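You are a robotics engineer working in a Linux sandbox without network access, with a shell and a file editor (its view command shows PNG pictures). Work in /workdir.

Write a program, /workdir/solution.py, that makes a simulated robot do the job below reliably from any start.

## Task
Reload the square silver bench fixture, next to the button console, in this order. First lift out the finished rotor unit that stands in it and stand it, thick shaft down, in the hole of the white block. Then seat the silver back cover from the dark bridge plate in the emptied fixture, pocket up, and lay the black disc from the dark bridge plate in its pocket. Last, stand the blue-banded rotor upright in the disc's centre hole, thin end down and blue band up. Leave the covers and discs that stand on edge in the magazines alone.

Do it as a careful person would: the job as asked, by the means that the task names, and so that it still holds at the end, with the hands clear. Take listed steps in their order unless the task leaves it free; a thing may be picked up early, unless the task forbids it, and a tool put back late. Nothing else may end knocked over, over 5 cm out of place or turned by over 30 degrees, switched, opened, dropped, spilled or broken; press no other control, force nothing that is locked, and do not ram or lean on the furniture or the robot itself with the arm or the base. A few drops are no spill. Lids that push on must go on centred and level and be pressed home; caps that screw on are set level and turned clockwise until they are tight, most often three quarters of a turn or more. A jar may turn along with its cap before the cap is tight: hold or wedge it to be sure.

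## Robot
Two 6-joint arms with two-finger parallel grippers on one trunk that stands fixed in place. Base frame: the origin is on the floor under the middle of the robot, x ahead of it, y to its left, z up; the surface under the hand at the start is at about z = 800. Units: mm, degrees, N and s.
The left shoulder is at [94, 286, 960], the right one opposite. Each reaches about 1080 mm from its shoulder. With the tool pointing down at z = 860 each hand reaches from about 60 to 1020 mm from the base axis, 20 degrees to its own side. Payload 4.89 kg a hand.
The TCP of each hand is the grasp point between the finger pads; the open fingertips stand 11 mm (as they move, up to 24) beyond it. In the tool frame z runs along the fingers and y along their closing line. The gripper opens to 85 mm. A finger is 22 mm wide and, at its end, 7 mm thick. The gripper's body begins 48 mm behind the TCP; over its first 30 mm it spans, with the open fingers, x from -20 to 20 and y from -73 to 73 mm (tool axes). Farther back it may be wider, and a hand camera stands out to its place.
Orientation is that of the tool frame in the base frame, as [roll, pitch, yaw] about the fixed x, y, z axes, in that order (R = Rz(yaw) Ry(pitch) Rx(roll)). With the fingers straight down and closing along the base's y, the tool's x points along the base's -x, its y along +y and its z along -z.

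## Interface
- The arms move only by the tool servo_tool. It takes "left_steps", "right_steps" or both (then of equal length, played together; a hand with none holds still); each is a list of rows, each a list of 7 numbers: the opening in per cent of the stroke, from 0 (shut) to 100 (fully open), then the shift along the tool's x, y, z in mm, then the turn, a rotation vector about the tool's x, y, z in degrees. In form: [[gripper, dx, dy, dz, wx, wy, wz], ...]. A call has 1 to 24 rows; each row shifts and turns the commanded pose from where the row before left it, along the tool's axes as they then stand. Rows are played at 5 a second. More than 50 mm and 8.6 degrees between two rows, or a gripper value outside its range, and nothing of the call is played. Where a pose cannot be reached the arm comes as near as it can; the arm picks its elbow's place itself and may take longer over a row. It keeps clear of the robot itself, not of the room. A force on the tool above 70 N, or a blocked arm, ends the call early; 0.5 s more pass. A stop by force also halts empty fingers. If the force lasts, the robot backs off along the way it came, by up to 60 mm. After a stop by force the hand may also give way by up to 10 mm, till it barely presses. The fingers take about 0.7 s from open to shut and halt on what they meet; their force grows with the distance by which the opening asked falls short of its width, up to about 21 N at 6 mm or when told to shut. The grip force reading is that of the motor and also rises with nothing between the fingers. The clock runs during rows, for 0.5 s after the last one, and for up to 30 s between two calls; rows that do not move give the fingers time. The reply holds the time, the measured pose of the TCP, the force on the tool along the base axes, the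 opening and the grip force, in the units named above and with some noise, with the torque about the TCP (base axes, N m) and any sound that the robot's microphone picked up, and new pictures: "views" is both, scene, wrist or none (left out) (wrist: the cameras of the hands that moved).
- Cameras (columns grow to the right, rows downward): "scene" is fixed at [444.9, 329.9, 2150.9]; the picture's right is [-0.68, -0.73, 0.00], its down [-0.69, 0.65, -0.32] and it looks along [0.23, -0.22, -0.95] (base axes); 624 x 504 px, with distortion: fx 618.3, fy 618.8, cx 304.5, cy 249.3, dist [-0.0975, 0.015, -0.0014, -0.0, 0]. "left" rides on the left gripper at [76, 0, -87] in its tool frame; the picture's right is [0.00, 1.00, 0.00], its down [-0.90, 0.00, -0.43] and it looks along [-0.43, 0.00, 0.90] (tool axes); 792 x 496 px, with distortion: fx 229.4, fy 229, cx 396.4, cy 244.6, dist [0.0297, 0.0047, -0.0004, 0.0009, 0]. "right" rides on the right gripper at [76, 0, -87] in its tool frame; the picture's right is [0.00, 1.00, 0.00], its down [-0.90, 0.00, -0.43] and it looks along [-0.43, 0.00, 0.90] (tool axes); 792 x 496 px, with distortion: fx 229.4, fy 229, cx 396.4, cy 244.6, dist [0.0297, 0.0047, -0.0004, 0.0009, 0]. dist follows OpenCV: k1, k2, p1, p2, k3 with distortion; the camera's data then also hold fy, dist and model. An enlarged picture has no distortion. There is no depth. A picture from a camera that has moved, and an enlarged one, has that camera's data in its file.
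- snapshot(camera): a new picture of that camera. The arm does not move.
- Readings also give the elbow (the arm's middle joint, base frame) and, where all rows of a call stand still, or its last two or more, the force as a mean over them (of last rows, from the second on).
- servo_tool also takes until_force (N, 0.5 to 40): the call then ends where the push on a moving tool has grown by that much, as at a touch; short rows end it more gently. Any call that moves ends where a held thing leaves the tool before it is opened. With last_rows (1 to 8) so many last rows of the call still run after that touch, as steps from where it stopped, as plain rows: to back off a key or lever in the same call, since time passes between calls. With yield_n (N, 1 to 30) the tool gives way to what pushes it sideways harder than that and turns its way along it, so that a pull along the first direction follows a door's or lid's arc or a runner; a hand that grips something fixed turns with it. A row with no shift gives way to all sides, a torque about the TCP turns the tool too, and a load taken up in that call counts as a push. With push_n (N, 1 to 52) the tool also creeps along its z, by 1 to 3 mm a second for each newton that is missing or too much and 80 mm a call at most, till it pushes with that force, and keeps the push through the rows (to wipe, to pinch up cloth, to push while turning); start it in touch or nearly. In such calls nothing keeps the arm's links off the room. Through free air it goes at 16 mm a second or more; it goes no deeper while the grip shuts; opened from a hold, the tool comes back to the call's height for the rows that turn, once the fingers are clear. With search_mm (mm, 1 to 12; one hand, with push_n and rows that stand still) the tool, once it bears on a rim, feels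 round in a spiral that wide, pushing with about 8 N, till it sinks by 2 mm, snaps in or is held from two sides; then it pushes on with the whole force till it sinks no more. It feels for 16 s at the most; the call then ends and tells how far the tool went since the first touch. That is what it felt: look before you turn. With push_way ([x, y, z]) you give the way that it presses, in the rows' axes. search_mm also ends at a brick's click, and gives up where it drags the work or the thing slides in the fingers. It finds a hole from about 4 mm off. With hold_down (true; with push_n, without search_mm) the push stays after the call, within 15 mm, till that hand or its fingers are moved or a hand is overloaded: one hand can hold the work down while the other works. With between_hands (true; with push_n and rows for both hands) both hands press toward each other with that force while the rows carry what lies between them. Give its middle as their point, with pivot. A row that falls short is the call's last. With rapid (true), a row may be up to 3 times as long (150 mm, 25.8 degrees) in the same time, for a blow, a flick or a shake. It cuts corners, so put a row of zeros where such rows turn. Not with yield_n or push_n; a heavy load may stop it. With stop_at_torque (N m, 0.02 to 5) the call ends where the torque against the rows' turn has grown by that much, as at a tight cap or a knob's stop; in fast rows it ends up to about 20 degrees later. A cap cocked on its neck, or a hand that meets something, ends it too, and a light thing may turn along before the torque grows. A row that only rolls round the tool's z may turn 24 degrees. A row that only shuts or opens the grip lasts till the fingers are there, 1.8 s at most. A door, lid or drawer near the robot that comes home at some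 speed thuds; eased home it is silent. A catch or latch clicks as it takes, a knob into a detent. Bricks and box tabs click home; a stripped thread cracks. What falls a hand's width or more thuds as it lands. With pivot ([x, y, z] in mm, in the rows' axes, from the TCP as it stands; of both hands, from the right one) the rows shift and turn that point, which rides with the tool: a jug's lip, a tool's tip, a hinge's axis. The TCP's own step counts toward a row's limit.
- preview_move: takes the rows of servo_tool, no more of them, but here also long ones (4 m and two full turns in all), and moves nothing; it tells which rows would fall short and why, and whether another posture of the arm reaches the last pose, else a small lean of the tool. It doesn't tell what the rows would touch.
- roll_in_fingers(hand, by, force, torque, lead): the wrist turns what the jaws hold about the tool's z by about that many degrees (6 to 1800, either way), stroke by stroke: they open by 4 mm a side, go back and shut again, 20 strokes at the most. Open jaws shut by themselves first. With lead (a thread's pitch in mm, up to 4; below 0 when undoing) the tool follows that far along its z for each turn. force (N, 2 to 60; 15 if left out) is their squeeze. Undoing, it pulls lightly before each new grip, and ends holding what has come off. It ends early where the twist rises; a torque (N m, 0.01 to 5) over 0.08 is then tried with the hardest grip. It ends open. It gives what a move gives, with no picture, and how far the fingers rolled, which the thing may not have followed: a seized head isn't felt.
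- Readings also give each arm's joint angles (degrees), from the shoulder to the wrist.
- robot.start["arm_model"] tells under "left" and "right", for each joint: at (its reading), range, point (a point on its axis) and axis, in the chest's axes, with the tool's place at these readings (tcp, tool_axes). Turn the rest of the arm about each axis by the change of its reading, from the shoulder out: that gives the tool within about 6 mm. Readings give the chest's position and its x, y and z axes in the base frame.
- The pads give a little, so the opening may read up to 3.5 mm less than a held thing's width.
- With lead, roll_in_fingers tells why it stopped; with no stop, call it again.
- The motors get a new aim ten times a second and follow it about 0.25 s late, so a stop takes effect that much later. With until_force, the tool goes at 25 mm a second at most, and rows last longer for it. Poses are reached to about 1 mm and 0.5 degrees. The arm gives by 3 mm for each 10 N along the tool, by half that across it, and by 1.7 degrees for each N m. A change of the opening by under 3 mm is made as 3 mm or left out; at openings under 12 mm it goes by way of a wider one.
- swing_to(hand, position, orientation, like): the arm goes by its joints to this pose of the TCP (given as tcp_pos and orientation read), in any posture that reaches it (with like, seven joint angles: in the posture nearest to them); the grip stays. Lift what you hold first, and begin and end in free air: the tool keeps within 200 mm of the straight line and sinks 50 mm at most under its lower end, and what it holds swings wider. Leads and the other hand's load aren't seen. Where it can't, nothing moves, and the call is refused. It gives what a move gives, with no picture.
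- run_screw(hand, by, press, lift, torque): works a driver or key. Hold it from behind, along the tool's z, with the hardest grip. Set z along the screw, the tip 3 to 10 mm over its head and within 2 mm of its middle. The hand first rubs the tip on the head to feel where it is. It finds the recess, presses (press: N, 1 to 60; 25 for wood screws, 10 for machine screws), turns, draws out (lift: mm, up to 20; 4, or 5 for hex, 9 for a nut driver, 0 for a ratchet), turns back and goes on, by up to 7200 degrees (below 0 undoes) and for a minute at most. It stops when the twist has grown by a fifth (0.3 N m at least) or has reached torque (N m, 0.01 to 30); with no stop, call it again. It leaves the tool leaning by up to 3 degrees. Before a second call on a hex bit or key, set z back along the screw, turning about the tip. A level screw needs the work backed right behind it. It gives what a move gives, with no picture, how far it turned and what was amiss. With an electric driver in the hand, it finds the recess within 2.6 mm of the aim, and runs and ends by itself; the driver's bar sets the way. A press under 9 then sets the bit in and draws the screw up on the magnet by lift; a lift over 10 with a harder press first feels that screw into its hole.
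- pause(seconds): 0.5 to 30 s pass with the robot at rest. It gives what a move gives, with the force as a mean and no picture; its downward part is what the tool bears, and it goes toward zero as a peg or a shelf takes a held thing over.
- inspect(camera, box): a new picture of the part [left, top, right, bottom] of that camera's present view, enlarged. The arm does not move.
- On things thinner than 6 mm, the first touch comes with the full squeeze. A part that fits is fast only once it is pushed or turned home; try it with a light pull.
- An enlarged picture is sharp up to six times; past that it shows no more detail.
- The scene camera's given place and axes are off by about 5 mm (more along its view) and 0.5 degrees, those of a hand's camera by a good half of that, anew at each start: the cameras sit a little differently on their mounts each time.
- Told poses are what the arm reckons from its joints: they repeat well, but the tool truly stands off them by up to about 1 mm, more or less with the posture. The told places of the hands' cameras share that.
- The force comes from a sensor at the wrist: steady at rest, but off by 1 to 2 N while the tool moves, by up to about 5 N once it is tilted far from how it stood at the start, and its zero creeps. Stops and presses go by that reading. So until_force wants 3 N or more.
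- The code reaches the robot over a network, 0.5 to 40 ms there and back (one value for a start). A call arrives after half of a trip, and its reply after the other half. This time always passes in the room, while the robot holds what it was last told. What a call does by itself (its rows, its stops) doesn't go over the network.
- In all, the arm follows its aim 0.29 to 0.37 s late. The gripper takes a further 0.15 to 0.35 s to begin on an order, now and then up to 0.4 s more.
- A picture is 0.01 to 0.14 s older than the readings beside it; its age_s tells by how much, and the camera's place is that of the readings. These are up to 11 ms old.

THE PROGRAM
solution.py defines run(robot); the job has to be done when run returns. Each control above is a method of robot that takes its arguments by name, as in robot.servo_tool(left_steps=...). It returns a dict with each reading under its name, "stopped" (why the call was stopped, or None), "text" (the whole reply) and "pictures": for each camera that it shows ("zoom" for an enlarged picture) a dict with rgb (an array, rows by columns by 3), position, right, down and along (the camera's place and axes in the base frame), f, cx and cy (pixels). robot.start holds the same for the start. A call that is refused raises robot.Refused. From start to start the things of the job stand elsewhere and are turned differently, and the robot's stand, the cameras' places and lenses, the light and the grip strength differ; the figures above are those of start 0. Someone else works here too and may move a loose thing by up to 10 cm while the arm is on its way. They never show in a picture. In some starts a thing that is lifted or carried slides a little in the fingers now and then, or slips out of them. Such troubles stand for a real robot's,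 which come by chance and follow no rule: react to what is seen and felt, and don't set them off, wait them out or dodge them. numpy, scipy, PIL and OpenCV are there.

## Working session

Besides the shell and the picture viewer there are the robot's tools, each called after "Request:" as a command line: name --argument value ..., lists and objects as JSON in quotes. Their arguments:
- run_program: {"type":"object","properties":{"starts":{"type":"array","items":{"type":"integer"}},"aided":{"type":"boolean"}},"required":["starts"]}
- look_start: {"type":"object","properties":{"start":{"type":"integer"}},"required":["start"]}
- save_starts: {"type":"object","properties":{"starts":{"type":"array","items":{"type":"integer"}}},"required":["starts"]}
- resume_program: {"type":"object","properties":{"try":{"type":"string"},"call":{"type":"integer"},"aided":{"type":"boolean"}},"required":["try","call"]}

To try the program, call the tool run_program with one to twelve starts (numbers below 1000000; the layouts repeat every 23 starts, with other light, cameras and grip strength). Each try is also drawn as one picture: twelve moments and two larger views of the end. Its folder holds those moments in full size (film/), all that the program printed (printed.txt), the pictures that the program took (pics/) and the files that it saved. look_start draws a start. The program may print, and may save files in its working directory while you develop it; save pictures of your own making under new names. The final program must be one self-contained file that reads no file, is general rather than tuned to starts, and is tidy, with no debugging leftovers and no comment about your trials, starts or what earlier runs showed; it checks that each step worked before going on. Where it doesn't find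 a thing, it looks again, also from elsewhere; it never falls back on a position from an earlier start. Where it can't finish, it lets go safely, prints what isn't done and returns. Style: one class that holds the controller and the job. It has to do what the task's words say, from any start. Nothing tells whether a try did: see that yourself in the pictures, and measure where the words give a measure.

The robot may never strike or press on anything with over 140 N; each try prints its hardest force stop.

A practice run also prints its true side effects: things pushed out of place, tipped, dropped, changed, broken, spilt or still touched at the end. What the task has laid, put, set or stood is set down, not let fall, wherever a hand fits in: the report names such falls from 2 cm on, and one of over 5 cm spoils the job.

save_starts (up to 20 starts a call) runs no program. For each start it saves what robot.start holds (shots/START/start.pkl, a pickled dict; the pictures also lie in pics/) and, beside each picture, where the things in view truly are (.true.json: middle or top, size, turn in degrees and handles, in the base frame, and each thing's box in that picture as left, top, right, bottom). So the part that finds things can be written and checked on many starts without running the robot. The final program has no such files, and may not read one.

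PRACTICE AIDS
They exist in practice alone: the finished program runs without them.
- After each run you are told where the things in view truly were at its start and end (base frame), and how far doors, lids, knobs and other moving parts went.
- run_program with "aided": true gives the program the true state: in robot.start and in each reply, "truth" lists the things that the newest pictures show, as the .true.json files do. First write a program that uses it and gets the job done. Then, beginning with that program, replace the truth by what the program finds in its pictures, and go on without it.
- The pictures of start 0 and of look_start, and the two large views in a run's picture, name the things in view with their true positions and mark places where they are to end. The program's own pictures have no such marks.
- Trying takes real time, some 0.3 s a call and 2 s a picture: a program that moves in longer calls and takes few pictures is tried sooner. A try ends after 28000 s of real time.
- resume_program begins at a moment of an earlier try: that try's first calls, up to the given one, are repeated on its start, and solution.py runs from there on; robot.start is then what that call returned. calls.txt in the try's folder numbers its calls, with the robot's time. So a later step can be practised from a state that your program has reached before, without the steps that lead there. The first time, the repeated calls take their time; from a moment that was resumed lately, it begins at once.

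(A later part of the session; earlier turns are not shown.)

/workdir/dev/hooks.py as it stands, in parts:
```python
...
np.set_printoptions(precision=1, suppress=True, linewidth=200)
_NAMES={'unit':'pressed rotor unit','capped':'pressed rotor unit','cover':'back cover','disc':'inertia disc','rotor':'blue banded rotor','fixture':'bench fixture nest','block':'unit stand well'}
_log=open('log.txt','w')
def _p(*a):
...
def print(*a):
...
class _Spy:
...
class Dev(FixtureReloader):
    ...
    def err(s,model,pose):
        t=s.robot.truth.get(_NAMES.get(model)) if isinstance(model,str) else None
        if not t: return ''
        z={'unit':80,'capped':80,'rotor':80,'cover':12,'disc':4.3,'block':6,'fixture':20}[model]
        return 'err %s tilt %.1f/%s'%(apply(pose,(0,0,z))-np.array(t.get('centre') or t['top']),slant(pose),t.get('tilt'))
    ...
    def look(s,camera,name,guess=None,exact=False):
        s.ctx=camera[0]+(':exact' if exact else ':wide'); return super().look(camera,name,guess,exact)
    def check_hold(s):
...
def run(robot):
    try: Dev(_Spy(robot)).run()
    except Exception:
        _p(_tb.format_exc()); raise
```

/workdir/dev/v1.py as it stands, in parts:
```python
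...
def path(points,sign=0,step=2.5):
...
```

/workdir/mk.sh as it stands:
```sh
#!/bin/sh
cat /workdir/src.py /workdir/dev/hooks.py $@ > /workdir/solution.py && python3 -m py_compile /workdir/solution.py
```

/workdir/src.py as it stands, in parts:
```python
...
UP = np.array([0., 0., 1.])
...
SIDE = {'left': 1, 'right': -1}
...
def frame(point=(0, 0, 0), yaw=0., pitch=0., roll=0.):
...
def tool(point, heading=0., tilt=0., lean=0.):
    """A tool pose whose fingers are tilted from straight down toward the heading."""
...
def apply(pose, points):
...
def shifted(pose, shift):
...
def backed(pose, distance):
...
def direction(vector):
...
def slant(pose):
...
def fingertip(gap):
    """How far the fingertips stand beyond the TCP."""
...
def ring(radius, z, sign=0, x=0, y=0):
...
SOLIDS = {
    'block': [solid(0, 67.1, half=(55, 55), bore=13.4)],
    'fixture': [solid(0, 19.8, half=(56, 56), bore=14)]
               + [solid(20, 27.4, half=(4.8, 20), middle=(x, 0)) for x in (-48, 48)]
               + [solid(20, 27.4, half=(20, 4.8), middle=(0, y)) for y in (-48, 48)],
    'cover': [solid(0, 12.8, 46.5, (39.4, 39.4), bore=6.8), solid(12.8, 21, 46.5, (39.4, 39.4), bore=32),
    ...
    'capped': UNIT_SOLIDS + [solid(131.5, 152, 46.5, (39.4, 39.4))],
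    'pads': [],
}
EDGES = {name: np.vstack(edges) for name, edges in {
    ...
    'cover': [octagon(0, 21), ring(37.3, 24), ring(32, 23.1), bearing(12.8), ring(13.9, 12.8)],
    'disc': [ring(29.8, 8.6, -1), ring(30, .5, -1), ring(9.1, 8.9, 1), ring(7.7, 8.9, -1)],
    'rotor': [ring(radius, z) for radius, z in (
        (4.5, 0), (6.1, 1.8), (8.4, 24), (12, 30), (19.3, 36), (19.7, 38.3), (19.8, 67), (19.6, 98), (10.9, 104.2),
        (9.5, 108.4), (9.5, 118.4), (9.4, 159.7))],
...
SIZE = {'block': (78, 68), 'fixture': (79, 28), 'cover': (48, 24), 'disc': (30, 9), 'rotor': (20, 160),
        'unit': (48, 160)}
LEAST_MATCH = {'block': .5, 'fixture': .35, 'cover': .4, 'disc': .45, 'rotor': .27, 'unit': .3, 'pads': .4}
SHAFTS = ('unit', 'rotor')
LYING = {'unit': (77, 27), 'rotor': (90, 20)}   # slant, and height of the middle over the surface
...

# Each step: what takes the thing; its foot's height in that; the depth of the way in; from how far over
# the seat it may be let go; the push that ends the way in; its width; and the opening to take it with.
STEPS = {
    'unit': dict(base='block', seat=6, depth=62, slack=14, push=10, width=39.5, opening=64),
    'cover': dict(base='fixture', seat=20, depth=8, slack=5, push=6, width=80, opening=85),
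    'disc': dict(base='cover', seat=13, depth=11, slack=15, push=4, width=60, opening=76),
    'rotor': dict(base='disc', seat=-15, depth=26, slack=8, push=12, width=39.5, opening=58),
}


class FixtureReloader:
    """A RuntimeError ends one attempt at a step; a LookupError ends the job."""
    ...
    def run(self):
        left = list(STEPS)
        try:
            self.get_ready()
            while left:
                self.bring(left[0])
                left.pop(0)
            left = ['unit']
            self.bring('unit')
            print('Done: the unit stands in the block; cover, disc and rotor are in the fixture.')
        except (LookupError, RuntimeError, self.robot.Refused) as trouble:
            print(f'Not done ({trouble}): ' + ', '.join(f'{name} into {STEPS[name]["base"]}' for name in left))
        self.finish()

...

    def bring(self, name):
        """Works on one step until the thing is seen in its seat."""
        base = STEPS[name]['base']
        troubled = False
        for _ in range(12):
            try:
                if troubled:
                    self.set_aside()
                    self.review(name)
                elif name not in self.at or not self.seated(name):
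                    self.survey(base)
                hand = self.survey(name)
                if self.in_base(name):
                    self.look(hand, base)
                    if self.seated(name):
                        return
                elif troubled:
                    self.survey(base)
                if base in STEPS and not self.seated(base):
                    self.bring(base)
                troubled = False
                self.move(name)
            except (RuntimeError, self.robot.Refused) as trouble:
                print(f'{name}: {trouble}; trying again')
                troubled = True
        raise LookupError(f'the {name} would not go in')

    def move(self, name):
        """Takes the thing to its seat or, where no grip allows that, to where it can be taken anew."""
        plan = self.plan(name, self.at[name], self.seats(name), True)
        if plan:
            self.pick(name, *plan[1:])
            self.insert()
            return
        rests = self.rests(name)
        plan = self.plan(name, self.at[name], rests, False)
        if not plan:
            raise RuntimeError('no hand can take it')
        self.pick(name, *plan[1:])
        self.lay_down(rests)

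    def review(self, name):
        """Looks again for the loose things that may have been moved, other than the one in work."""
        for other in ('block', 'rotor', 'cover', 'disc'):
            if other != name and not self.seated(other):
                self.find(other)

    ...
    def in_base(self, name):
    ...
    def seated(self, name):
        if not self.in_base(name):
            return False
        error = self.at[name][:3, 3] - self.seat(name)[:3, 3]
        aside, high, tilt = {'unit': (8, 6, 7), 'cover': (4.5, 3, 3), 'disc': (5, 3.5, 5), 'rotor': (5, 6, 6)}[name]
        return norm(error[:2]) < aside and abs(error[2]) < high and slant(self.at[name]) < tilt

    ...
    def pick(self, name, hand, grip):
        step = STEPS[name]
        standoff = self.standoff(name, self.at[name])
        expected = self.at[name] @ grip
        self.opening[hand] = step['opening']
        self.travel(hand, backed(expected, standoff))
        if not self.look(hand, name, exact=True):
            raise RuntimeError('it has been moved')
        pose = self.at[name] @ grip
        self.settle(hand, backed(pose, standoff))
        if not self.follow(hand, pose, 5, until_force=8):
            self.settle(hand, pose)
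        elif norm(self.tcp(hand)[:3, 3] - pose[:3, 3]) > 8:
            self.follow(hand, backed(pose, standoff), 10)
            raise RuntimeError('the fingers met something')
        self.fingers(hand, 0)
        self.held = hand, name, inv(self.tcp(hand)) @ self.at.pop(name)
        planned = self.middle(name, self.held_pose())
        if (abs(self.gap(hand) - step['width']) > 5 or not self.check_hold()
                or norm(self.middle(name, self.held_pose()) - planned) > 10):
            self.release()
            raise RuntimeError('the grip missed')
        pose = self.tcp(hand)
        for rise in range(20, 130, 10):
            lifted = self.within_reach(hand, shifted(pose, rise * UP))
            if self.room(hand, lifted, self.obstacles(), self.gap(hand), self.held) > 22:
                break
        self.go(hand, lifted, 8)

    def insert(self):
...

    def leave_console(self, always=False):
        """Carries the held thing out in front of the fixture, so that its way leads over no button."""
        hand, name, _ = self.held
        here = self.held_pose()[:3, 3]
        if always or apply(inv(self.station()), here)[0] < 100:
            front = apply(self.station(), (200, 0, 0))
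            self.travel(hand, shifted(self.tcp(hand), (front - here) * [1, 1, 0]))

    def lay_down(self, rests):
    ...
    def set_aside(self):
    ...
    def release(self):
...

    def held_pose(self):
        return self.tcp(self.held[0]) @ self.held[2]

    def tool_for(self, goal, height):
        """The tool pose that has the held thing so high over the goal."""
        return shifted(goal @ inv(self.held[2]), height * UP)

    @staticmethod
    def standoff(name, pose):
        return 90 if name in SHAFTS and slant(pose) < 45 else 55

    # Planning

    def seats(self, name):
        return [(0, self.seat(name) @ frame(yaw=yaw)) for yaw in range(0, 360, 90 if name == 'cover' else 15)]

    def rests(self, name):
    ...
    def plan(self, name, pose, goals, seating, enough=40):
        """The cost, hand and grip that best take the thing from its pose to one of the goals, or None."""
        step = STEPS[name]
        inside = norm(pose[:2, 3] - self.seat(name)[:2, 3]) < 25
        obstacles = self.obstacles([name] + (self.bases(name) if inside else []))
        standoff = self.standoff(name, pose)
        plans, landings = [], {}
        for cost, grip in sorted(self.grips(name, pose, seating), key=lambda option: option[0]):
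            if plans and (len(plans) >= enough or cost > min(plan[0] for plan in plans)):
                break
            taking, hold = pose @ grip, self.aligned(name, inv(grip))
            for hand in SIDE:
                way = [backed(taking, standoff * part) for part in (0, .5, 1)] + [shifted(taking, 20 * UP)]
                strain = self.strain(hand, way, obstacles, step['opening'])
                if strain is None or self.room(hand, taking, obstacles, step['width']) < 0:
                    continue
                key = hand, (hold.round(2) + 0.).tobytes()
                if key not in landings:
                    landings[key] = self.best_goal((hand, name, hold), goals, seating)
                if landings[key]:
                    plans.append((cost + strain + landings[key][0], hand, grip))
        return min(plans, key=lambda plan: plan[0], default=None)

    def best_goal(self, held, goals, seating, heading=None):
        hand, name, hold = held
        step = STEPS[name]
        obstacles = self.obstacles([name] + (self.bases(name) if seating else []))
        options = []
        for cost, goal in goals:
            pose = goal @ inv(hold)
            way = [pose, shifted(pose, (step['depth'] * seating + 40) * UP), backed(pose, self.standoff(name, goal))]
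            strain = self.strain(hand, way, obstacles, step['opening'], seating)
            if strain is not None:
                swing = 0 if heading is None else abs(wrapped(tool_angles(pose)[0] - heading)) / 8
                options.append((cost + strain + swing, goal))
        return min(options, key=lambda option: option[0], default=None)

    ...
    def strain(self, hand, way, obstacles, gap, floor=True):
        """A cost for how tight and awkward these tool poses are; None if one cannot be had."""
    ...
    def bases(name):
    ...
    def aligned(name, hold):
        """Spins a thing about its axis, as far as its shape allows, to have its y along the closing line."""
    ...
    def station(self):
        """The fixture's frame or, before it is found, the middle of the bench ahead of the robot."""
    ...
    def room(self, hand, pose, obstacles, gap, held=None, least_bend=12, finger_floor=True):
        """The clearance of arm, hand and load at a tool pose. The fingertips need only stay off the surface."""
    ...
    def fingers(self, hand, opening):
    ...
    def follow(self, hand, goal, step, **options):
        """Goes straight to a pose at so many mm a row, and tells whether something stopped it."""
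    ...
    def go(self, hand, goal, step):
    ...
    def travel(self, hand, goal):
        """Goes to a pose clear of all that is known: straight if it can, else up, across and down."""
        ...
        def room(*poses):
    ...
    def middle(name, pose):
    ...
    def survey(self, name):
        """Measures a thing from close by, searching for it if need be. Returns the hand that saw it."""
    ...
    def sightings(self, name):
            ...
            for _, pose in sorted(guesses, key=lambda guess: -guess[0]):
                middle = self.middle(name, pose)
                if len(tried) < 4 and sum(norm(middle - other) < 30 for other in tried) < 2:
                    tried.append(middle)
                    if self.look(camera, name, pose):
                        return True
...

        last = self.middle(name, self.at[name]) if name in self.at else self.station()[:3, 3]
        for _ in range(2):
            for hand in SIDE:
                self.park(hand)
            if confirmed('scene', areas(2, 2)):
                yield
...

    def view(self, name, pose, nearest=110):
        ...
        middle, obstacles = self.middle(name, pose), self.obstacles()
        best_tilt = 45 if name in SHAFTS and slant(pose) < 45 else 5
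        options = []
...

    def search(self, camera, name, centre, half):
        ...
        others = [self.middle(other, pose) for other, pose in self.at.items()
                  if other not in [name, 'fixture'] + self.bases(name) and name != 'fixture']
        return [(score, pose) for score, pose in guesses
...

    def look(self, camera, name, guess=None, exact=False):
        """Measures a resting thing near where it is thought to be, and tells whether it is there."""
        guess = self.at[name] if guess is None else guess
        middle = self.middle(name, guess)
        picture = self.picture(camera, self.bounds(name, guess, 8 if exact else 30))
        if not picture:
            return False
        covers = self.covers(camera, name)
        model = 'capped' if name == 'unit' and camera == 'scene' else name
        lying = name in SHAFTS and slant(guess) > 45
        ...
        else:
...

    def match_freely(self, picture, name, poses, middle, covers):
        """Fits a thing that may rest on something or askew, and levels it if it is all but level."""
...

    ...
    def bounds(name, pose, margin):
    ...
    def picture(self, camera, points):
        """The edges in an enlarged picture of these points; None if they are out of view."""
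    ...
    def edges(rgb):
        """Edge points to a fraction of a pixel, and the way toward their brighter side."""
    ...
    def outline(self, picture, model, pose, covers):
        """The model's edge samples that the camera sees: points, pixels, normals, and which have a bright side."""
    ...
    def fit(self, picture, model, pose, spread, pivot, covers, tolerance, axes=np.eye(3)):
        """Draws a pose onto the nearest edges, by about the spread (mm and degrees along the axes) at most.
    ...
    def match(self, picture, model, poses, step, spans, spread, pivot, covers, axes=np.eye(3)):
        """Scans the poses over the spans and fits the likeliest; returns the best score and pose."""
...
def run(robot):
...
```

View /workdir/pics/m.png

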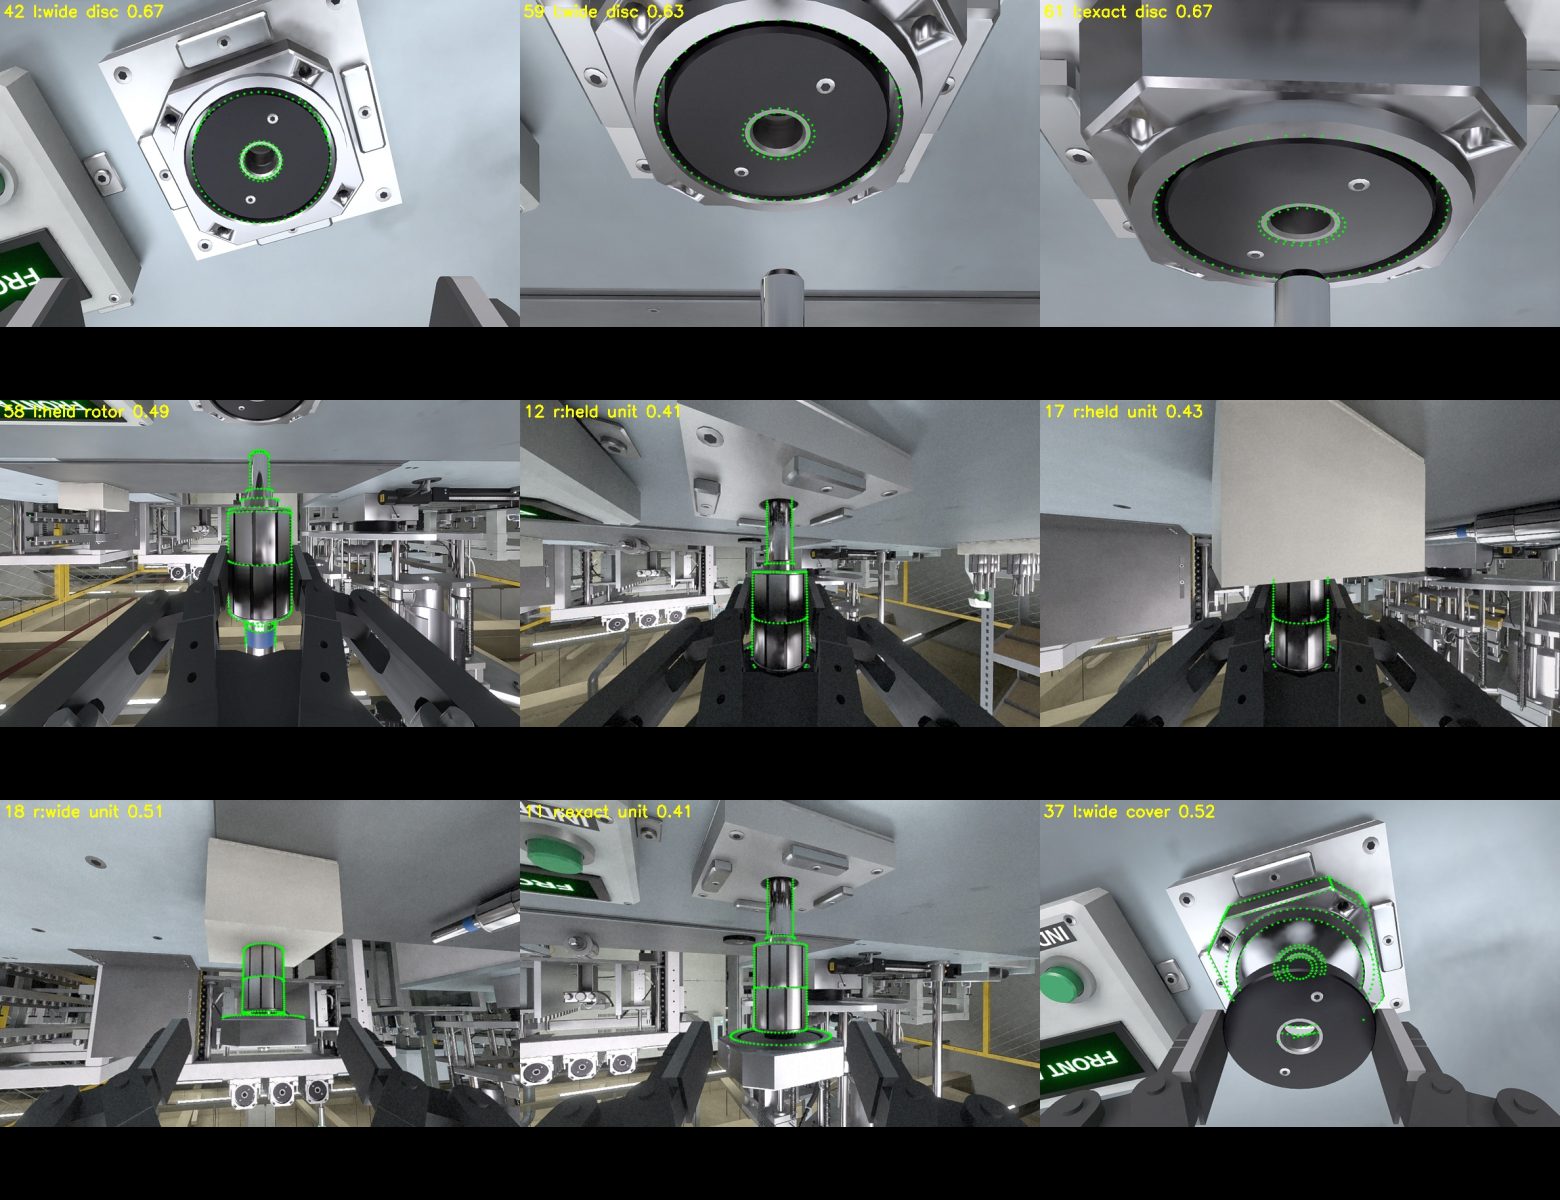

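```bash
cd /workdir && cat > dev/rp.py <<'EOF'
import sys,pickle,glob,time; sys.path[:0]=['/workdir','/workdir/dev']
from src import *
np.set_printoptions(precision=1,suppress=True,linewidth=170)
J=FixtureReloader.__new__(FixtureReloader)
def load(f):
    d=pickle.load(open(f,'rb')); rgb=cv2.imdecode(d['png'],1)
    d['picture']=dict(J.edges(rgb),rgb=rgb,trees={},**d['pic']); return d
def draw(picture,items,f,txt=''):
    im=(255*(picture['rgb'][...,::-1]/255.)**.75).astype(np.uint8)
    for (model,pose,covers),c in zip(items,[(0,255,0),(0,0,255),(255,255,0)]):
        for q in J.outline(picture,model,pose,covers)[1]:
            if np.abs(q).max()<5000: cv2.circle(im,tuple(np.round(q*8).astype(int)),10,c,-1,cv2.LINE_AA,3)
    cv2.putText(im,txt,(5,25),0,.8,(0,255,255),2); cv2.imwrite(f,im)
EOF
cat > dev/a1.py <<'EOF'
from rp import *
d=load('/workdir/runs/010_start5/m013.pkl')
for k in ('pressed rotor unit','back cover of the pressed unit','blue banded rotor'): print(d['truth'].get(k))
HUB=np.vstack([ring(9.1,8.9,1),ring(7.7,8.9,-1)]); RIM=ring(32,23.1,-1)
for n in (30,32,37,39,41,42,43,47,48,49,54,59,61,64):
    d=load('/workdir/runs/010_start5/m%03d.pkl'%n); P=d['picture']; T=d['truth']; c=T['back cover']['centre']
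    cov=[x for x in d['args'][6] if x[0] is not None and len(x[0])!=len(SOLIDS['cover']) and len(x[0])!=1]
    g=frame([c[0],c[1],820],T['back cover']['yaw']+57-33+0)
    best=None
    seat=frame([c[0],c[1],833])
    cv=cov+([(SOLIDS['disc'],seat)] if n>40 else [])
    s,p=J.match(P,'cover',[frame([c[0],c[1],820],0)],1,[(-5,5),(-5,5),(-1,1)],(3,3,1,.1,.1,2),np.array(c),cv)
    seat=shifted(p,13*UP)
    sh,ph=J.match(P,HUB,[seat],.7,[(-3,3),(-3,3),(0,0)],(2,2,.1,.1,.1,.1),seat[:3,3],cov+[(SOLIDS['cover'],p)])
    sr,pr=J.fit(P,RIM,p,(.1,)*6,p[:3,3],cov,1)
    print(n,d['ctx'],'cover %.2f'%s,p[:3,3]-np.array(c)+[0,0,12],'hub %.2f'%sh,ph[:3,3]-seat[:3,3],'rim %.2f'%sr, np.array(T['inertia disc']['centre'])-c)
EOF
cd dev && python3 a1.py
```

```text
{'name': 'pressed rotor unit', 'centre': [1093.0, -231.0, 988.0], 'size': [59.0, 59.0, 160.0], 'yaw': -88.0, 'tilt': 4, 'foot_top_z': [905.0, 1070.0]}
{'name': 'back cover of the pressed unit', 'centre': [1098.0, -229.0, 1050.0], 'moves': 'turns', 'axis': [0.07, 0.03, 1.0], 'pivot': [1098.0, -229.0, 1060.0], 'now': -0.4, 'shut_open': [0.0, 360.0]}
{'name': 'blue banded rotor', 'centre': [1050.0, 30.0, 826.0], 'size': [40.0, 40.0, 160.0], 'yaw': -90.0, 'tilt': 90, 'foot_top_z': [803.0, 849.0]}
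30 l:wide cover 0.68 [-0.1 -0.  -0.6] hub 0.45 [-4.   1.5 -0. ] rim 0.20 [291.  61. -22.]
32 l:wide cover 0.68 [-0.   0.2 -0.6] hub 0.45 [-4.   1.5 -0. ] rim 0.20 [291.  61. -22.]
37 l:wide cover 0.40 [-0.3  0.  -0.3] hub 0.09 [-4.2  1.5 -0. ] rim 0.11 [ 1.  0. 51.]
39 l:exact cover 0.35 [-0.5  0.2  1.4] hub 0.05 [-3.5 -1.6 -0. ] rim 0.28 [ 0.  0. 23.]
41 l:wide cover 0.62 [-0.8  0.1  0.8] hub 0.79 [ 1.   0.5 -0. ] rim 0.50 [1. 0. 5.]
42 l:wide cover 0.67 [-1.  -0.   0.3] hub 0.82 [ 0.9  0.4 -0. ] rim 0.53 [1. 0. 5.]
43 l:wide cover 0.62 [-1.1 -0.1  0.4] hub 0.79 [ 1.   0.5 -0. ] rim 0.51 [1. 0. 5.]
47 l:wide cover 0.67 [ 0.2 -0.2 -0.6] hub 0.83 [ 1.4 -0.4  0. ] rim 0.42 [ 2. -1.  5.]
48 l:wide cover 0.59 [ 0.1 -0.2 -0.6] hub 0.81 [ 1.4 -0.5 -0. ] rim 0.29 [ 2. -1.  5.]
49 l:wide cover 0.66 [-1.1 -0.1  0.6] hub 0.82 [ 1.8 -0.2 -0. ] rim 0.60 [ 2. -1.  5.]
54 l:wide cover 0.68 [ 0.2 -0.4 -0.4] hub 0.83 [ 1.3 -0.  -0. ] rim 0.45 [ 2. -1.  5.]
59 l:wide cover 0.73 [ 0.4 -0.7 -0.9] hub 0.92 [ 1.6 -0.2  0. ] rim 0.73 [ 2. -1.  5.]
61 l:exact cover 0.75 [ 0.5 -0.4 -1. ] hub 0.98 [ 1.5 -0.3  0. ] rim 0.85 [ 2. -1.  5.]
64 l:wide cover 0.72 [-0.4 -0.6 -0.4] hub 0.96 [ 1.5 -0.3 -0. ] rim 0.75 [ 2. -1.  5.]
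```

```bash
cd /workdir && cp src.py dev/src_v1.py && python3 - <<'EOF'
s=open('src.py').read()
def rep(a,b,n=1):
    global s
    assert s.count(a)==n,(a,s.count(a))
    s=s.replace(a,b)
rep("""    'pads': [],
}""","""    'hub': [],
}""")
rep("""    'disc': [ring(29.8, 8.6, -1), ring(30, .5, -1), ring(9.1, 8.9, 1), ring(7.7, 8.9, -1)],
""","""    'disc': [ring(29.8, 8.6, -1), ring(30, .5, -1), ring(9.1, 8.9, 1), ring(7.7, 8.9, -1)],
    'hub': [ring(9.1, 8.9, 1), ring(7.7, 8.9, -1)],
""")
rep("""'unit': .3, 'pads': .4}""","""'unit': .3,
               'hub': .62, 'pads': .4}""")
rep("""# Each step: what takes the thing; its foot's height in that; the depth of the way in; from how far over
# the seat it may be let go; the push that ends the way in; its width; and the opening to take it with.
STEPS = {
    'unit': dict(base='block', seat=6, depth=62, slack=14, push=10, width=39.5, opening=64),
    'cover': dict(base='fixture', seat=20, depth=8, slack=5, push=6, width=80, opening=85),
    'disc': dict(base='cover', seat=13, depth=11, slack=15, push=4, width=60, opening=76),
    'rotor': dict(base='disc', seat=-15, depth=26, slack=8, push=12, width=39.5, opening=58),
}
""","""# Each step: what centres the thing; its foot's height in that; the depth of the way in; from how far over
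# the seat it may be let go; the push that ends the way in; its width; and the opening to take it with.
STEPS = {
    'unit': dict(base='block', seat=6, depth=62, slack=14, push=10, width=39.5, opening=64),
    'cover': dict(base='fixture', seat=20, depth=8, slack=5, push=6, width=80, opening=85),
    'disc': dict(base='cover', seat=13, depth=11, slack=15, push=4, width=60, opening=76),
    'rotor': dict(base='cover', seat=-2, depth=26, slack=8, push=12, width=39.5, opening=58),
}
UNDER = {'unit': ['block'], 'cover': ['fixture'], 'disc': ['cover', 'fixture'], 'rotor': ['disc', 'cover', 'fixture']}
""")
rep("""', '.join(f'{name} into {STEPS[name]["base"]}' for name in left))""","""', '.join(f'{name} into {UNDER[name][0]}' for name in left))""")
a=s.index("    def bring(self"); b=s.index("    def review(self")
s=s[:a]+'''    def bring(self, name):
        """Works on one step until the thing is seen in its seat."""
        base, below = STEPS[name]['base'], UNDER[name][0]
        troubled = False
        for _ in range(12):
            try:
                if troubled:
                    self.set_aside()
                    self.review(name)
                elif base not in STEPS and not self.seated(name):
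                    self.survey(base)
                hand = self.survey(name)
                if self.in_base(name):
                    self.look(hand, base)
                    if base in STEPS and not self.seated(base):
                        self.bring(base)
                        continue
                    if self.seated(name):
                        return
                elif troubled:
                    (self.bring if below in STEPS else self.survey)(below)
                troubled = False
                self.move(name)
            except (RuntimeError, self.robot.Refused) as trouble:
                print(f'{name}: {trouble}; trying again')
                troubled = True
        raise LookupError(f'the {name} would not go in')

    def move(self, name):
        """Takes the thing to its seat or, where no grip allows that, to where it can be taken anew."""
        plan = self.plan(name, self.at[name], self.seats(name), True)
        if plan:
            self.pick(name, *plan[1:])
            self.insert()
        elif name == 'disc' and self.in_base(name):
            self.centre_disc()
        else:
            rests = self.rests(name)
            plan = self.plan(name, self.at[name], rests, False)
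            if not plan:
                raise RuntimeError('no hand can take it')
            self.pick(name, *plan[1:])
            self.lay_down(rests)

'''+s[b:]
rep("""{'unit': (8, 6, 7), 'cover': (4.5, 3, 3), 'disc': (5, 3.5, 5), 'rotor': (5, 6, 6)}""","""{'unit': (12, 6, 9), 'cover': (5, 3, 3), 'disc': (4, 3, 3), 'rotor': (7, 4, 7)}""")
rep("""                    self.release()
                    return
""","""                    self.release()
                    self.at[name] = goal
                    return
""")
rep("""    def leave_console(self""",'''    def centre_disc(self):
        """Pushes a disc that has caught on the cover's rim toward the middle, so that it sinks into the pocket."""
        disc, obstacles = self.at['disc'], self.obstacles(['disc'] + UNDER['disc'])
        over = apply(self.at['cover'], (0, 0, SIZE['cover'][1] + 1.5 + fingertip(61)))
        poses = [tool(over, direction(disc[:, 2]) + turn) for turn in (-90, 90)]
        options = [(self.strain(hand, [pose], obstacles, 85), hand, pose) for hand in SIDE for pose in poses]
        _, hand, pose = min(options, key=lambda option: 1e3 if option[0] is None else option[0])
        start = shifted(pose, (disc[:3, 3] - over) * [1, 1, 0])
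        self.opening[hand] = 85
        self.travel(hand, backed(start, 55))
        self.follow(hand, start, 4, until_force=5)
        self.fingers(hand, 61)
        self.follow(hand, pose, 2, until_force=8)
        self.fingers(hand, 85)
        self.go(hand, backed(pose, 55), 10)
        self.at['disc'] = self.seat('disc')

    def leave_console(self''')
rep("""        inside = norm(pose[:2, 3] - self.seat(name)[:2, 3]) < 25
        obstacles = self.obstacles([name] + (self.bases(name) if inside else []))
""","""        inside = norm(pose[:2, 3] - self.seat(name)[:2, 3]) < 70
        obstacles, everything = self.obstacles([name] + UNDER[name] * int(inside)), self.obstacles([name])
""")
rep("""                if strain is None or self.room(hand, taking, obstacles, step['width']) < 0:
""","""                gaps = step['opening'], step['width']
                if strain is None or min(self.room(hand, taking, everything, gap) for gap in gaps) < 0:
""")
rep("""(self.bases(name) if seating else []))""","""UNDER[name] * seating)""")
a=s.index("    @staticmethod\n    def bases("); b=s.index("    @staticmethod\n    def aligned(")
s=s[:a]+s[b:]
rep("""if other not in [name, 'fixture'] + self.bases(name) and name != 'fixture']""","""if other not in [name, 'fixture'] + UNDER.get(name, []) and name != 'fixture']""")
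rep("best_tilt = 45 if name in SHAFTS and slant(pose) < 45 else 5","best_tilt = 45 if name in SHAFTS and slant(pose) < 45 else 20")
rep("""        middle = self.middle(name, guess)
        picture = self.picture(camera, self.bounds(name, guess, 8 if exact else 30))
""","""        middle = self.middle(name, guess)
        near_cover = name == 'disc' and 'cover' in self.at and norm(middle - self.at['cover'][:3, 3]) < 45
        if near_cover and camera in SIDE and self.nested(camera):
            return True
        picture = self.picture(camera, self.bounds(name, guess, 8 if exact else 30))
""")
rep("""    def match_freely(self""",'''    def nested(self, hand):
        """Tells whether the disc lies down in the cover's pocket, where only its hub stands out."""
        if not self.look(hand, 'cover'):
            return False
        seat = self.seat('disc')
        score, pose = self.match(self.picture(hand, self.bounds('disc', seat, 15)), 'hub', [seat], .7,
                                 [(-3, 3), (-3, 3), (0, 0)], (2, 2, .1, .1, .1, .1), seat[:3, 3], self.covers(hand, 'disc'))
        if score < LEAST_MATCH['hub'] or norm(pose[:3, 3] - seat[:3, 3]) > 3.2:
            return False
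        self.at['disc'] = pose
        return True

    def match_freely(self''')
rep("""        last = self.middle(name, self.at[name]) if name in self.at else self.station()[:3, 3]
""","""        last = self.middle(name, self.at[name]) if name in self.at else self.station()[:3, 3]
        if name in STEPS and name in self.at and norm(last - self.seat(name)[:3, 3]) < 200:
            self.at[name] = self.seat(name)
            yield
""")
open('src.py','w').write(s)
h=open('dev/hooks.py').read()
h=h.replace("'disc':'inertia disc',","'disc':'inertia disc','hub':'inertia disc',").replace("'disc':4.3,","'disc':4.3,'hub':4.3,")
h=h.replace("""        s.ctx=camera[0]+(':exact' if exact else ':wide'); return""","""        s.ctx=camera[0]+(':exact' if exact else ':wide'); return""")
h=h.replace("""    try: Dev(_Spy(robot)).run()
""","""    t0=_tm.time()
    try: Dev(_Spy(robot)).run(); _p('REAL %.0f s'%(_tm.time()-t0))
""")
open('dev/hooks.py','w').write(h)
EOF
cat > dev/sm.py <<'EOF'
"""short summary of runs: python3 dev/sm.py [-a] runs..."""
import sys,re,glob
import numpy as np
args=[a for a in sys.argv[1:] if a[0]!='-']
LEAST={'block': .5, 'fixture': .35, 'cover': .4, 'disc': .45, 'rotor': .27, 'unit': .3,'capped':.3,'hub':.62,'pads':.4}
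for a in args:
  for d in sorted(glob.glob('/workdir/runs/%s*'%a)):
    print('==',d.split('/')[-1]); out=[]; skip=0
    for l in open(d+'/log.txt'):
        l=re.sub(r'\s+',' ',l.strip()); l=l.replace('[ ','[')
        m=re.match(r'\[(\d+)\] t(\d+) (\S*) ?(\w+) ([-\d.]+) at \[(.*?)\] ?(?:err \[(.*?)\] tilt (\S+)/(\S+))?',l)
        if m:
            n,t,ctx,nm,sc,at,err,t1,t2=m.groups(); sc=float(sc)
            if nm=='ads' or 'pads' in l: nm='pads'
            bad=sc<LEAST[nm]+.08
            if err and ctx[0]!='s':
                e=np.array(err.split(),float); bad|=np.abs(e).max()>2.2
                if t2!='None': bad|=abs(float(t1)-float(t2))>2.6
            elif err: bad|=np.abs(np.array(err.split(),float)).max()>22
            if not bad and '-a' not in sys.argv: continue
            if sc<LEAST[nm]:
                skip+=1
                if skip>3 and '-a' not in sys.argv: continue
            else: skip=0
            l=re.sub(r' \(\S+s\)$','',l)
        elif l.startswith(('search','MOVE')) and '-a' not in sys.argv: continue
        elif l.startswith('seated?') and 'True' in l and '-a' not in sys.argv: continue
        elif l.startswith('stop') and 'touch' in l and '-a' not in sys.argv: continue
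        else:
            skip=0
            l=re.sub(r' grip at.*','',l)
        print(' ',l[:150])
EOF
OMP_NUM_THREADS=1 python3 dev/off.py 0 5; ./mk.sh
```

```text
0  | unit l -60,65,0 > -51,65 | cover l 1,20,0 > 0,20 | disc l -4,0,0 > -15,0 | rotor l 9,19,-25 > 0,21 | rotor l 0,-35,0 > 0,55 2s
5  | unit r 30,65,0 > 28,65 | cover l 33,44,0 > 0,44 | disc l -7,4,0 > -15,4 | rotor l 9,36,-15 > 0,37 | rotor l 0,-25,0 > 0,65 1s
```

Request:
run_program --starts '[5,7,0]' --aided true

```text
start 5: the program ran to its end; ended at 303 s after 249 calls; force stops 0; side effects: none; picture: runs/011_start5/film.png
truly, at the start (base frame, mm): pressed rotor unit middle [650.0, 225.0, 884.0], turned -90.0 degrees; unit stand well top [1094.0, -232.0, 812.0], turned 88.0 degrees; back cover middle [1094.0, 416.0, 818.0], turned -57.0 degrees; bench fixture nest top [650.0, 225.0, 820.0], turned -90.0 degrees; inertia disc middle [941.0, 285.0, 810.0], turned -82.0 degrees; back cover pocket top [1094.0, 416.0, 819.0], turned -69.0 degrees; blue banded rotor middle [1050.0, 30.0, 826.0], turned -90.0 degrees; inertia disc bore top [941.0, 285.0, 791.0], turned -94.0 degrees; back cover of the pressed unit middle [650.0, 225.0, 947.0], turned to 0.0 degrees (shut 0.0, open 360.0); red emergency stop middle [665.0, -155.0, 858.0], slid to 0.0 (shut 0.0, open 8.0); press power switch middle [626.0, -100.0, 844.0], turned to 90.0 degrees (shut 0.0, open 90.0); counter reset button middle [622.0, -50.0, 839.0], slid to -0.0 (shut 0.0, open 4.0); press button middle [622.0, 0.0, 839.0], slid to -0.0 (shut 0.0, open 4.0); back button middle [622.0, 50.0, 839.0], slid to -0.0 (shut 0.0, open 4.0); index button middle [622.0, 100.0, 839.0], slid to -0.0 (shut 0.0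, open 4.0); green rack middle [645.0, -340.0, 811.0], turned -90.0 degrees
truly, at the end (base frame, mm): pressed rotor unit middle [1094.0, -233.0, 892.0], turned -95.0 degrees; unit stand well top [1094.0, -232.0, 812.0], turned 88.0 degrees; back cover middle [651.0, 225.0, 832.0], turned -90.0 degrees; bench fixture nest top [650.0, 225.0, 820.0], turned -90.0 degrees; inertia disc middle [651.0, 225.0, 837.0], turned -82.0 degrees; back cover pocket top [651.0, 225.0, 833.0], turned -102.0 degrees; blue banded rotor middle [651.0, 225.0, 898.0], turned 28.0 degrees; inertia disc bore top [651.0, 225.0, 818.0], turned -94.0 degrees; grey rag middle [440.0, -611.0, 801.0], its own corners [[338.0, -536.0, 801.0], [339.0, -540.0, 803.0], [540.0, -540.0, 802.0], [539.0, -539.0, 801.0]], 52% lying open; red reject tray middle [660.0, -560.0, 815.0], turned -90.0 degrees; green rack middle [645.0, -340.0, 811.0], turned -90.0 degrees; bench scale middle [460.0, -800.0, 809.0], turned -90.0 degrees
truly, parts that move: back cover of the pressed unit turns from 0 (shut) to 360 (open) degrees: 0 at the start, 0 to 0.1 on the way, -0 at the end; red emergency stop slides from 0 (shut) to 8 (open) mm: 0 at the start, 0 to 0 on the way, 0 at the end; press power switch turns from 0 (shut) to 90 (open) degrees: 90 at the start, 90 to 90 on the way, 90 at the end; counter reset button slides from 0 (shut) to 4 (open) mm: -0 at the start, -0 to -0 on the way, -0 at the end; press button slides from 0 (shut) to 4 (open) mm: -0 at the start, -0 to -0 on the way, -0 at the end; back button slides from 0 (shut) to 4 (open) mm: -0 at the start, -0 to -0 on the way, -0 at the end; index button slides from 0 (shut) to 4 (open) mm: -0 at the start, -0 to -0 on the way, -0 at the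 end
Done: the unit stands in the block; cover, disc and rotor are in the fixture.

start 7: the program ran to its end; ended at 361 s after 303 calls; force stops 0; side effects: none; picture: runs/011_start7/film.png
truly, at the start (base frame, mm): pressed rotor unit middle [550.0, 75.0, 884.0], turned -90.0 degrees; unit stand well top [962.0, -270.0, 812.0], turned 60.0 degrees; back cover middle [1033.0, 180.0, 818.0], turned 3.0 degrees; bench fixture nest top [550.0, 75.0, 820.0], turned -90.0 degrees; inertia disc middle [923.0, 222.0, 810.0], turned -147.0 degrees; back cover pocket top [1033.0, 180.0, 819.0], turned -9.0 degrees; blue banded rotor middle [950.0, -120.0, 826.0], turned -90.0 degrees; inertia disc bore top [923.0, 222.0, 791.0], turned -159.0 degrees; press power switch middle [526.0, -250.0, 844.0], turned to 90.0 degrees (shut 0.0, open 90.0); counter reset button middle [522.0, -200.0, 839.0], slid to -0.0 (shut 0.0, open 4.0); red emergency stop middle [565.0, -305.0, 858.0], slid to 0.0 (shut 0.0, open 8.0); press button middle [522.0, -150.0, 839.0], slid to -0.0 (shut 0.0, open 4.0); back cover of the pressed unit middle [550.0, 75.0, 947.0], turned to 0.0 degrees (shut 0.0, open 360.0); back button middle [522.0, -100.0, 839.0], slid to -0.0 (shut 0.0, open 4.0); index button middle [522.0, -50.0, 839.0], slid to -0.0 (shut 0.0, open 4.0); green rack middle [545.0, -490.0, 811.0], turned -90.0 degrees
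truly, at the end (base frame, mm): pressed rotor unit middle [962.0, -270.0, 892.0], turned -86.0 degrees; unit stand well top [962.0, -270.0, 812.0], turned 60.0 degrees; back cover middle [551.0, 75.0, 832.0], turned 0.0 degrees; bench fixture nest top [550.0, 75.0, 820.0], turned -90.0 degrees; inertia disc middle [551.0, 75.0, 837.0], turned -147.0 degrees; back cover pocket top [551.0, 75.0, 833.0], turned -12.0 degrees; blue banded rotor middle [550.0, 75.0, 898.0], turned 27.0 degrees; inertia disc bore top [551.0, 75.0, 818.0], turned -159.0 degrees; green rack middle [545.0, -490.0, 811.0], turned -90.0 degrees; red emergency stop middle [565.0, -305.0, 858.0], slid to 0.0 (shut 0.0, open 8.0); press power switch middle [526.0, -250.0, 844.0], turned to 90.0 degrees (shut 0.0, open 90.0); counter reset button middle [522.0, -200.0, 839.0], slid to -0.0 (shut 0.0, open 4.0); red reject tray middle [560.0, -710.0, 815.0], turned -90.0 degrees; press button middle [522.0, -150.0, 839.0], slid to -0.0 (shut 0.0, open 4.0); grey rag middle [340.0, -761.0, 801.0], its own corners [[238.0, -686.0, 801.0], [239.0, -690.0, 803.0], [440.0, -690.0, 802.0], [439.0, -689.0, 801.0]], 52% lying open
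truly, parts that move: press power switch turns from 0 (shut) to 90 (open) degrees: 90 at the start, 90 to 90 on the way, 90 at the end; counter reset button slides from 0 (shut) to 4 (open) mm: -0 at the start, -0 to -0 on the way, -0 at the end; red emergency stop slides from 0 (shut) to 8 (open) mm: 0 at the start, 0 to 0 on the way, 0 at the end; press button slides from 0 (shut) to 4 (open) mm: -0 at the start, -0 to -0 on the way, -0 at the end; back cover of the pressed unit turns from 0 (shut) to 360 (open) degrees: 0 at the start, -1.4 to 0 on the way, -1.4 at the end; back button slides from 0 (shut) to 4 (open) mm: -0 at the start, -0 to -0 on the way, -0 at the end; index button slides from 0 (shut) to 4 (open) mm: -0 at the start, -0 to -0 on the way, -0 at the end
cover: it has been moved; trying again
Done: the unit stands in the block; cover, disc and rotor are in the fixture.

start 0: the program ran to its end; ended at 704 s after 569 calls; force stops 0; side effects: none; picture: runs/011_start0/film.png
truly, at the start (base frame, mm): pressed rotor unit middle [550.0, 125.0, 884.0], turned -90.0 degrees; unit stand well top [889.0, -185.0, 812.0], turned -36.0 degrees; back cover middle [1004.0, 216.0, 818.0], turned -179.0 degrees; bench fixture nest top [550.0, 125.0, 820.0], turned -90.0 degrees; inertia disc middle [850.0, 306.0, 810.0], turned -64.0 degrees; back cover pocket top [1004.0, 216.0, 819.0], turned 169.0 degrees; blue banded rotor middle [950.0, -70.0, 826.0], turned -90.0 degrees; inertia disc bore top [850.0, 306.0, 791.0], turned -76.0 degrees; press power switch middle [526.0, -200.0, 844.0], turned to 90.0 degrees (shut 0.0, open 90.0); counter reset button middle [522.0, -150.0, 839.0], slid to -0.0 (shut 0.0, open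 4.0); red emergency stop middle [565.0, -255.0, 858.0], slid to 0.0 (shut 0.0, open 8.0); press button middle [522.0, -100.0, 839.0], slid to -0.0 (shut 0.0, open 4.0); back button middle [522.0, -50.0, 839.0], slid to -0.0 (shut 0.0, open 4.0); index button middle [522.0, 0.0, 839.0], slid to -0.0 (shut 0.0, open 4.0); back cover of the pressed unit middle [550.0, 125.0, 947.0], turned to 0.0 degrees (shut 0.0, open 360.0); green rack middle [545.0, -440.0, 811.0], turned -90.0 degrees
truly, at the end (base frame, mm): pressed rotor unit middle [888.0, -186.0, 892.0], turned -152.0 degrees; unit stand well top [887.0, -188.0, 812.0], turned -34.0 degrees; back cover middle [551.0, 124.0, 832.0], turned 180.0 degrees; bench fixture nest top [550.0, 125.0, 820.0], turned -90.0 degrees; inertia disc middle [551.0, 125.0, 837.0], turned -59.0 degrees; back cover pocket top [551.0, 124.0, 833.0], turned 168.0 degrees; blue banded rotor middle [946.0, -111.0, 826.0], turned 57.0 degrees; inertia disc bore top [551.0, 125.0, 818.0], turned -71.0 degrees; green rack middle [545.0, -440.0, 811.0], turned -90.0 degrees; red emergency stop middle [565.0, -255.0, 858.0], slid to 0.0 (shut 0.0, open 8.0); red reject tray middle [560.0, -660.0, 815.0], turned -90.0 degrees; press power switch middle [526.0, -200.0, 844.0], turned to 90.0 degrees (shut 0.0, open 90.0); grey rag middle [340.0, -711.0, 801.0], its own corners [[238.0, -636.0, 801.0], [239.0, -640.0, 803.0], [440.0, -640.0, 802.0], [439.0, -639.0, 801.0]], 52% lying open; counter reset button middle [522.0, -150.0, 839.0], slid to -0.0 (shut 0.0, open 4.0)
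truly, parts that move: press power switch turns from 0 (shut) to 90 (open) degrees: 90 at the start, 90 to 90 on the way, 90 at the end; counter reset button slides from 0 (shut) to 4 (open) mm: -0 at the start, -0 to -0 on the way, -0 at the end; red emergency stop slides from 0 (shut) to 8 (open) mm: 0 at the start, 0 to 0 on the way, 0 at the end; press button slides from 0 (shut) to 4 (open) mm: -0 at the start, -0 to -0 on the way, -0 at the end; back button slides from 0 (shut) to 4 (open) mm: -0 at the start, -0 to -0 on the way, -0 at the end; index button slides from 0 (shut) to 4 (open) mm: -0 at the start, -0 to -0 on the way, -0 at the end; back cover of the pressed unit turns from 0 (shut) to 360 (open) degrees: 0 at the start, -0.1 to 2.2 on the way, 2 at the end
cover: no hand can take it; trying again
cover: it slipped out of the fingers; trying again
rotor: it slipped out of the fingers; trying again
rotor: it slipped out of the fingers; trying again
rotor: no hand can take it; trying again
rotor: no hand can take it; trying again
rotor: no hand can take it; trying again
rotor: no hand can take it; trying again
rotor: no hand can take it; trying again
rotor: no hand can take it; trying again
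rotor: no hand can take it; trying again
rotor: no hand can take it; trying again
rotor: no hand can take it; trying again
rotor: no hand can take it; trying again
Not done (the rotor would not go in): rotor into disc
```

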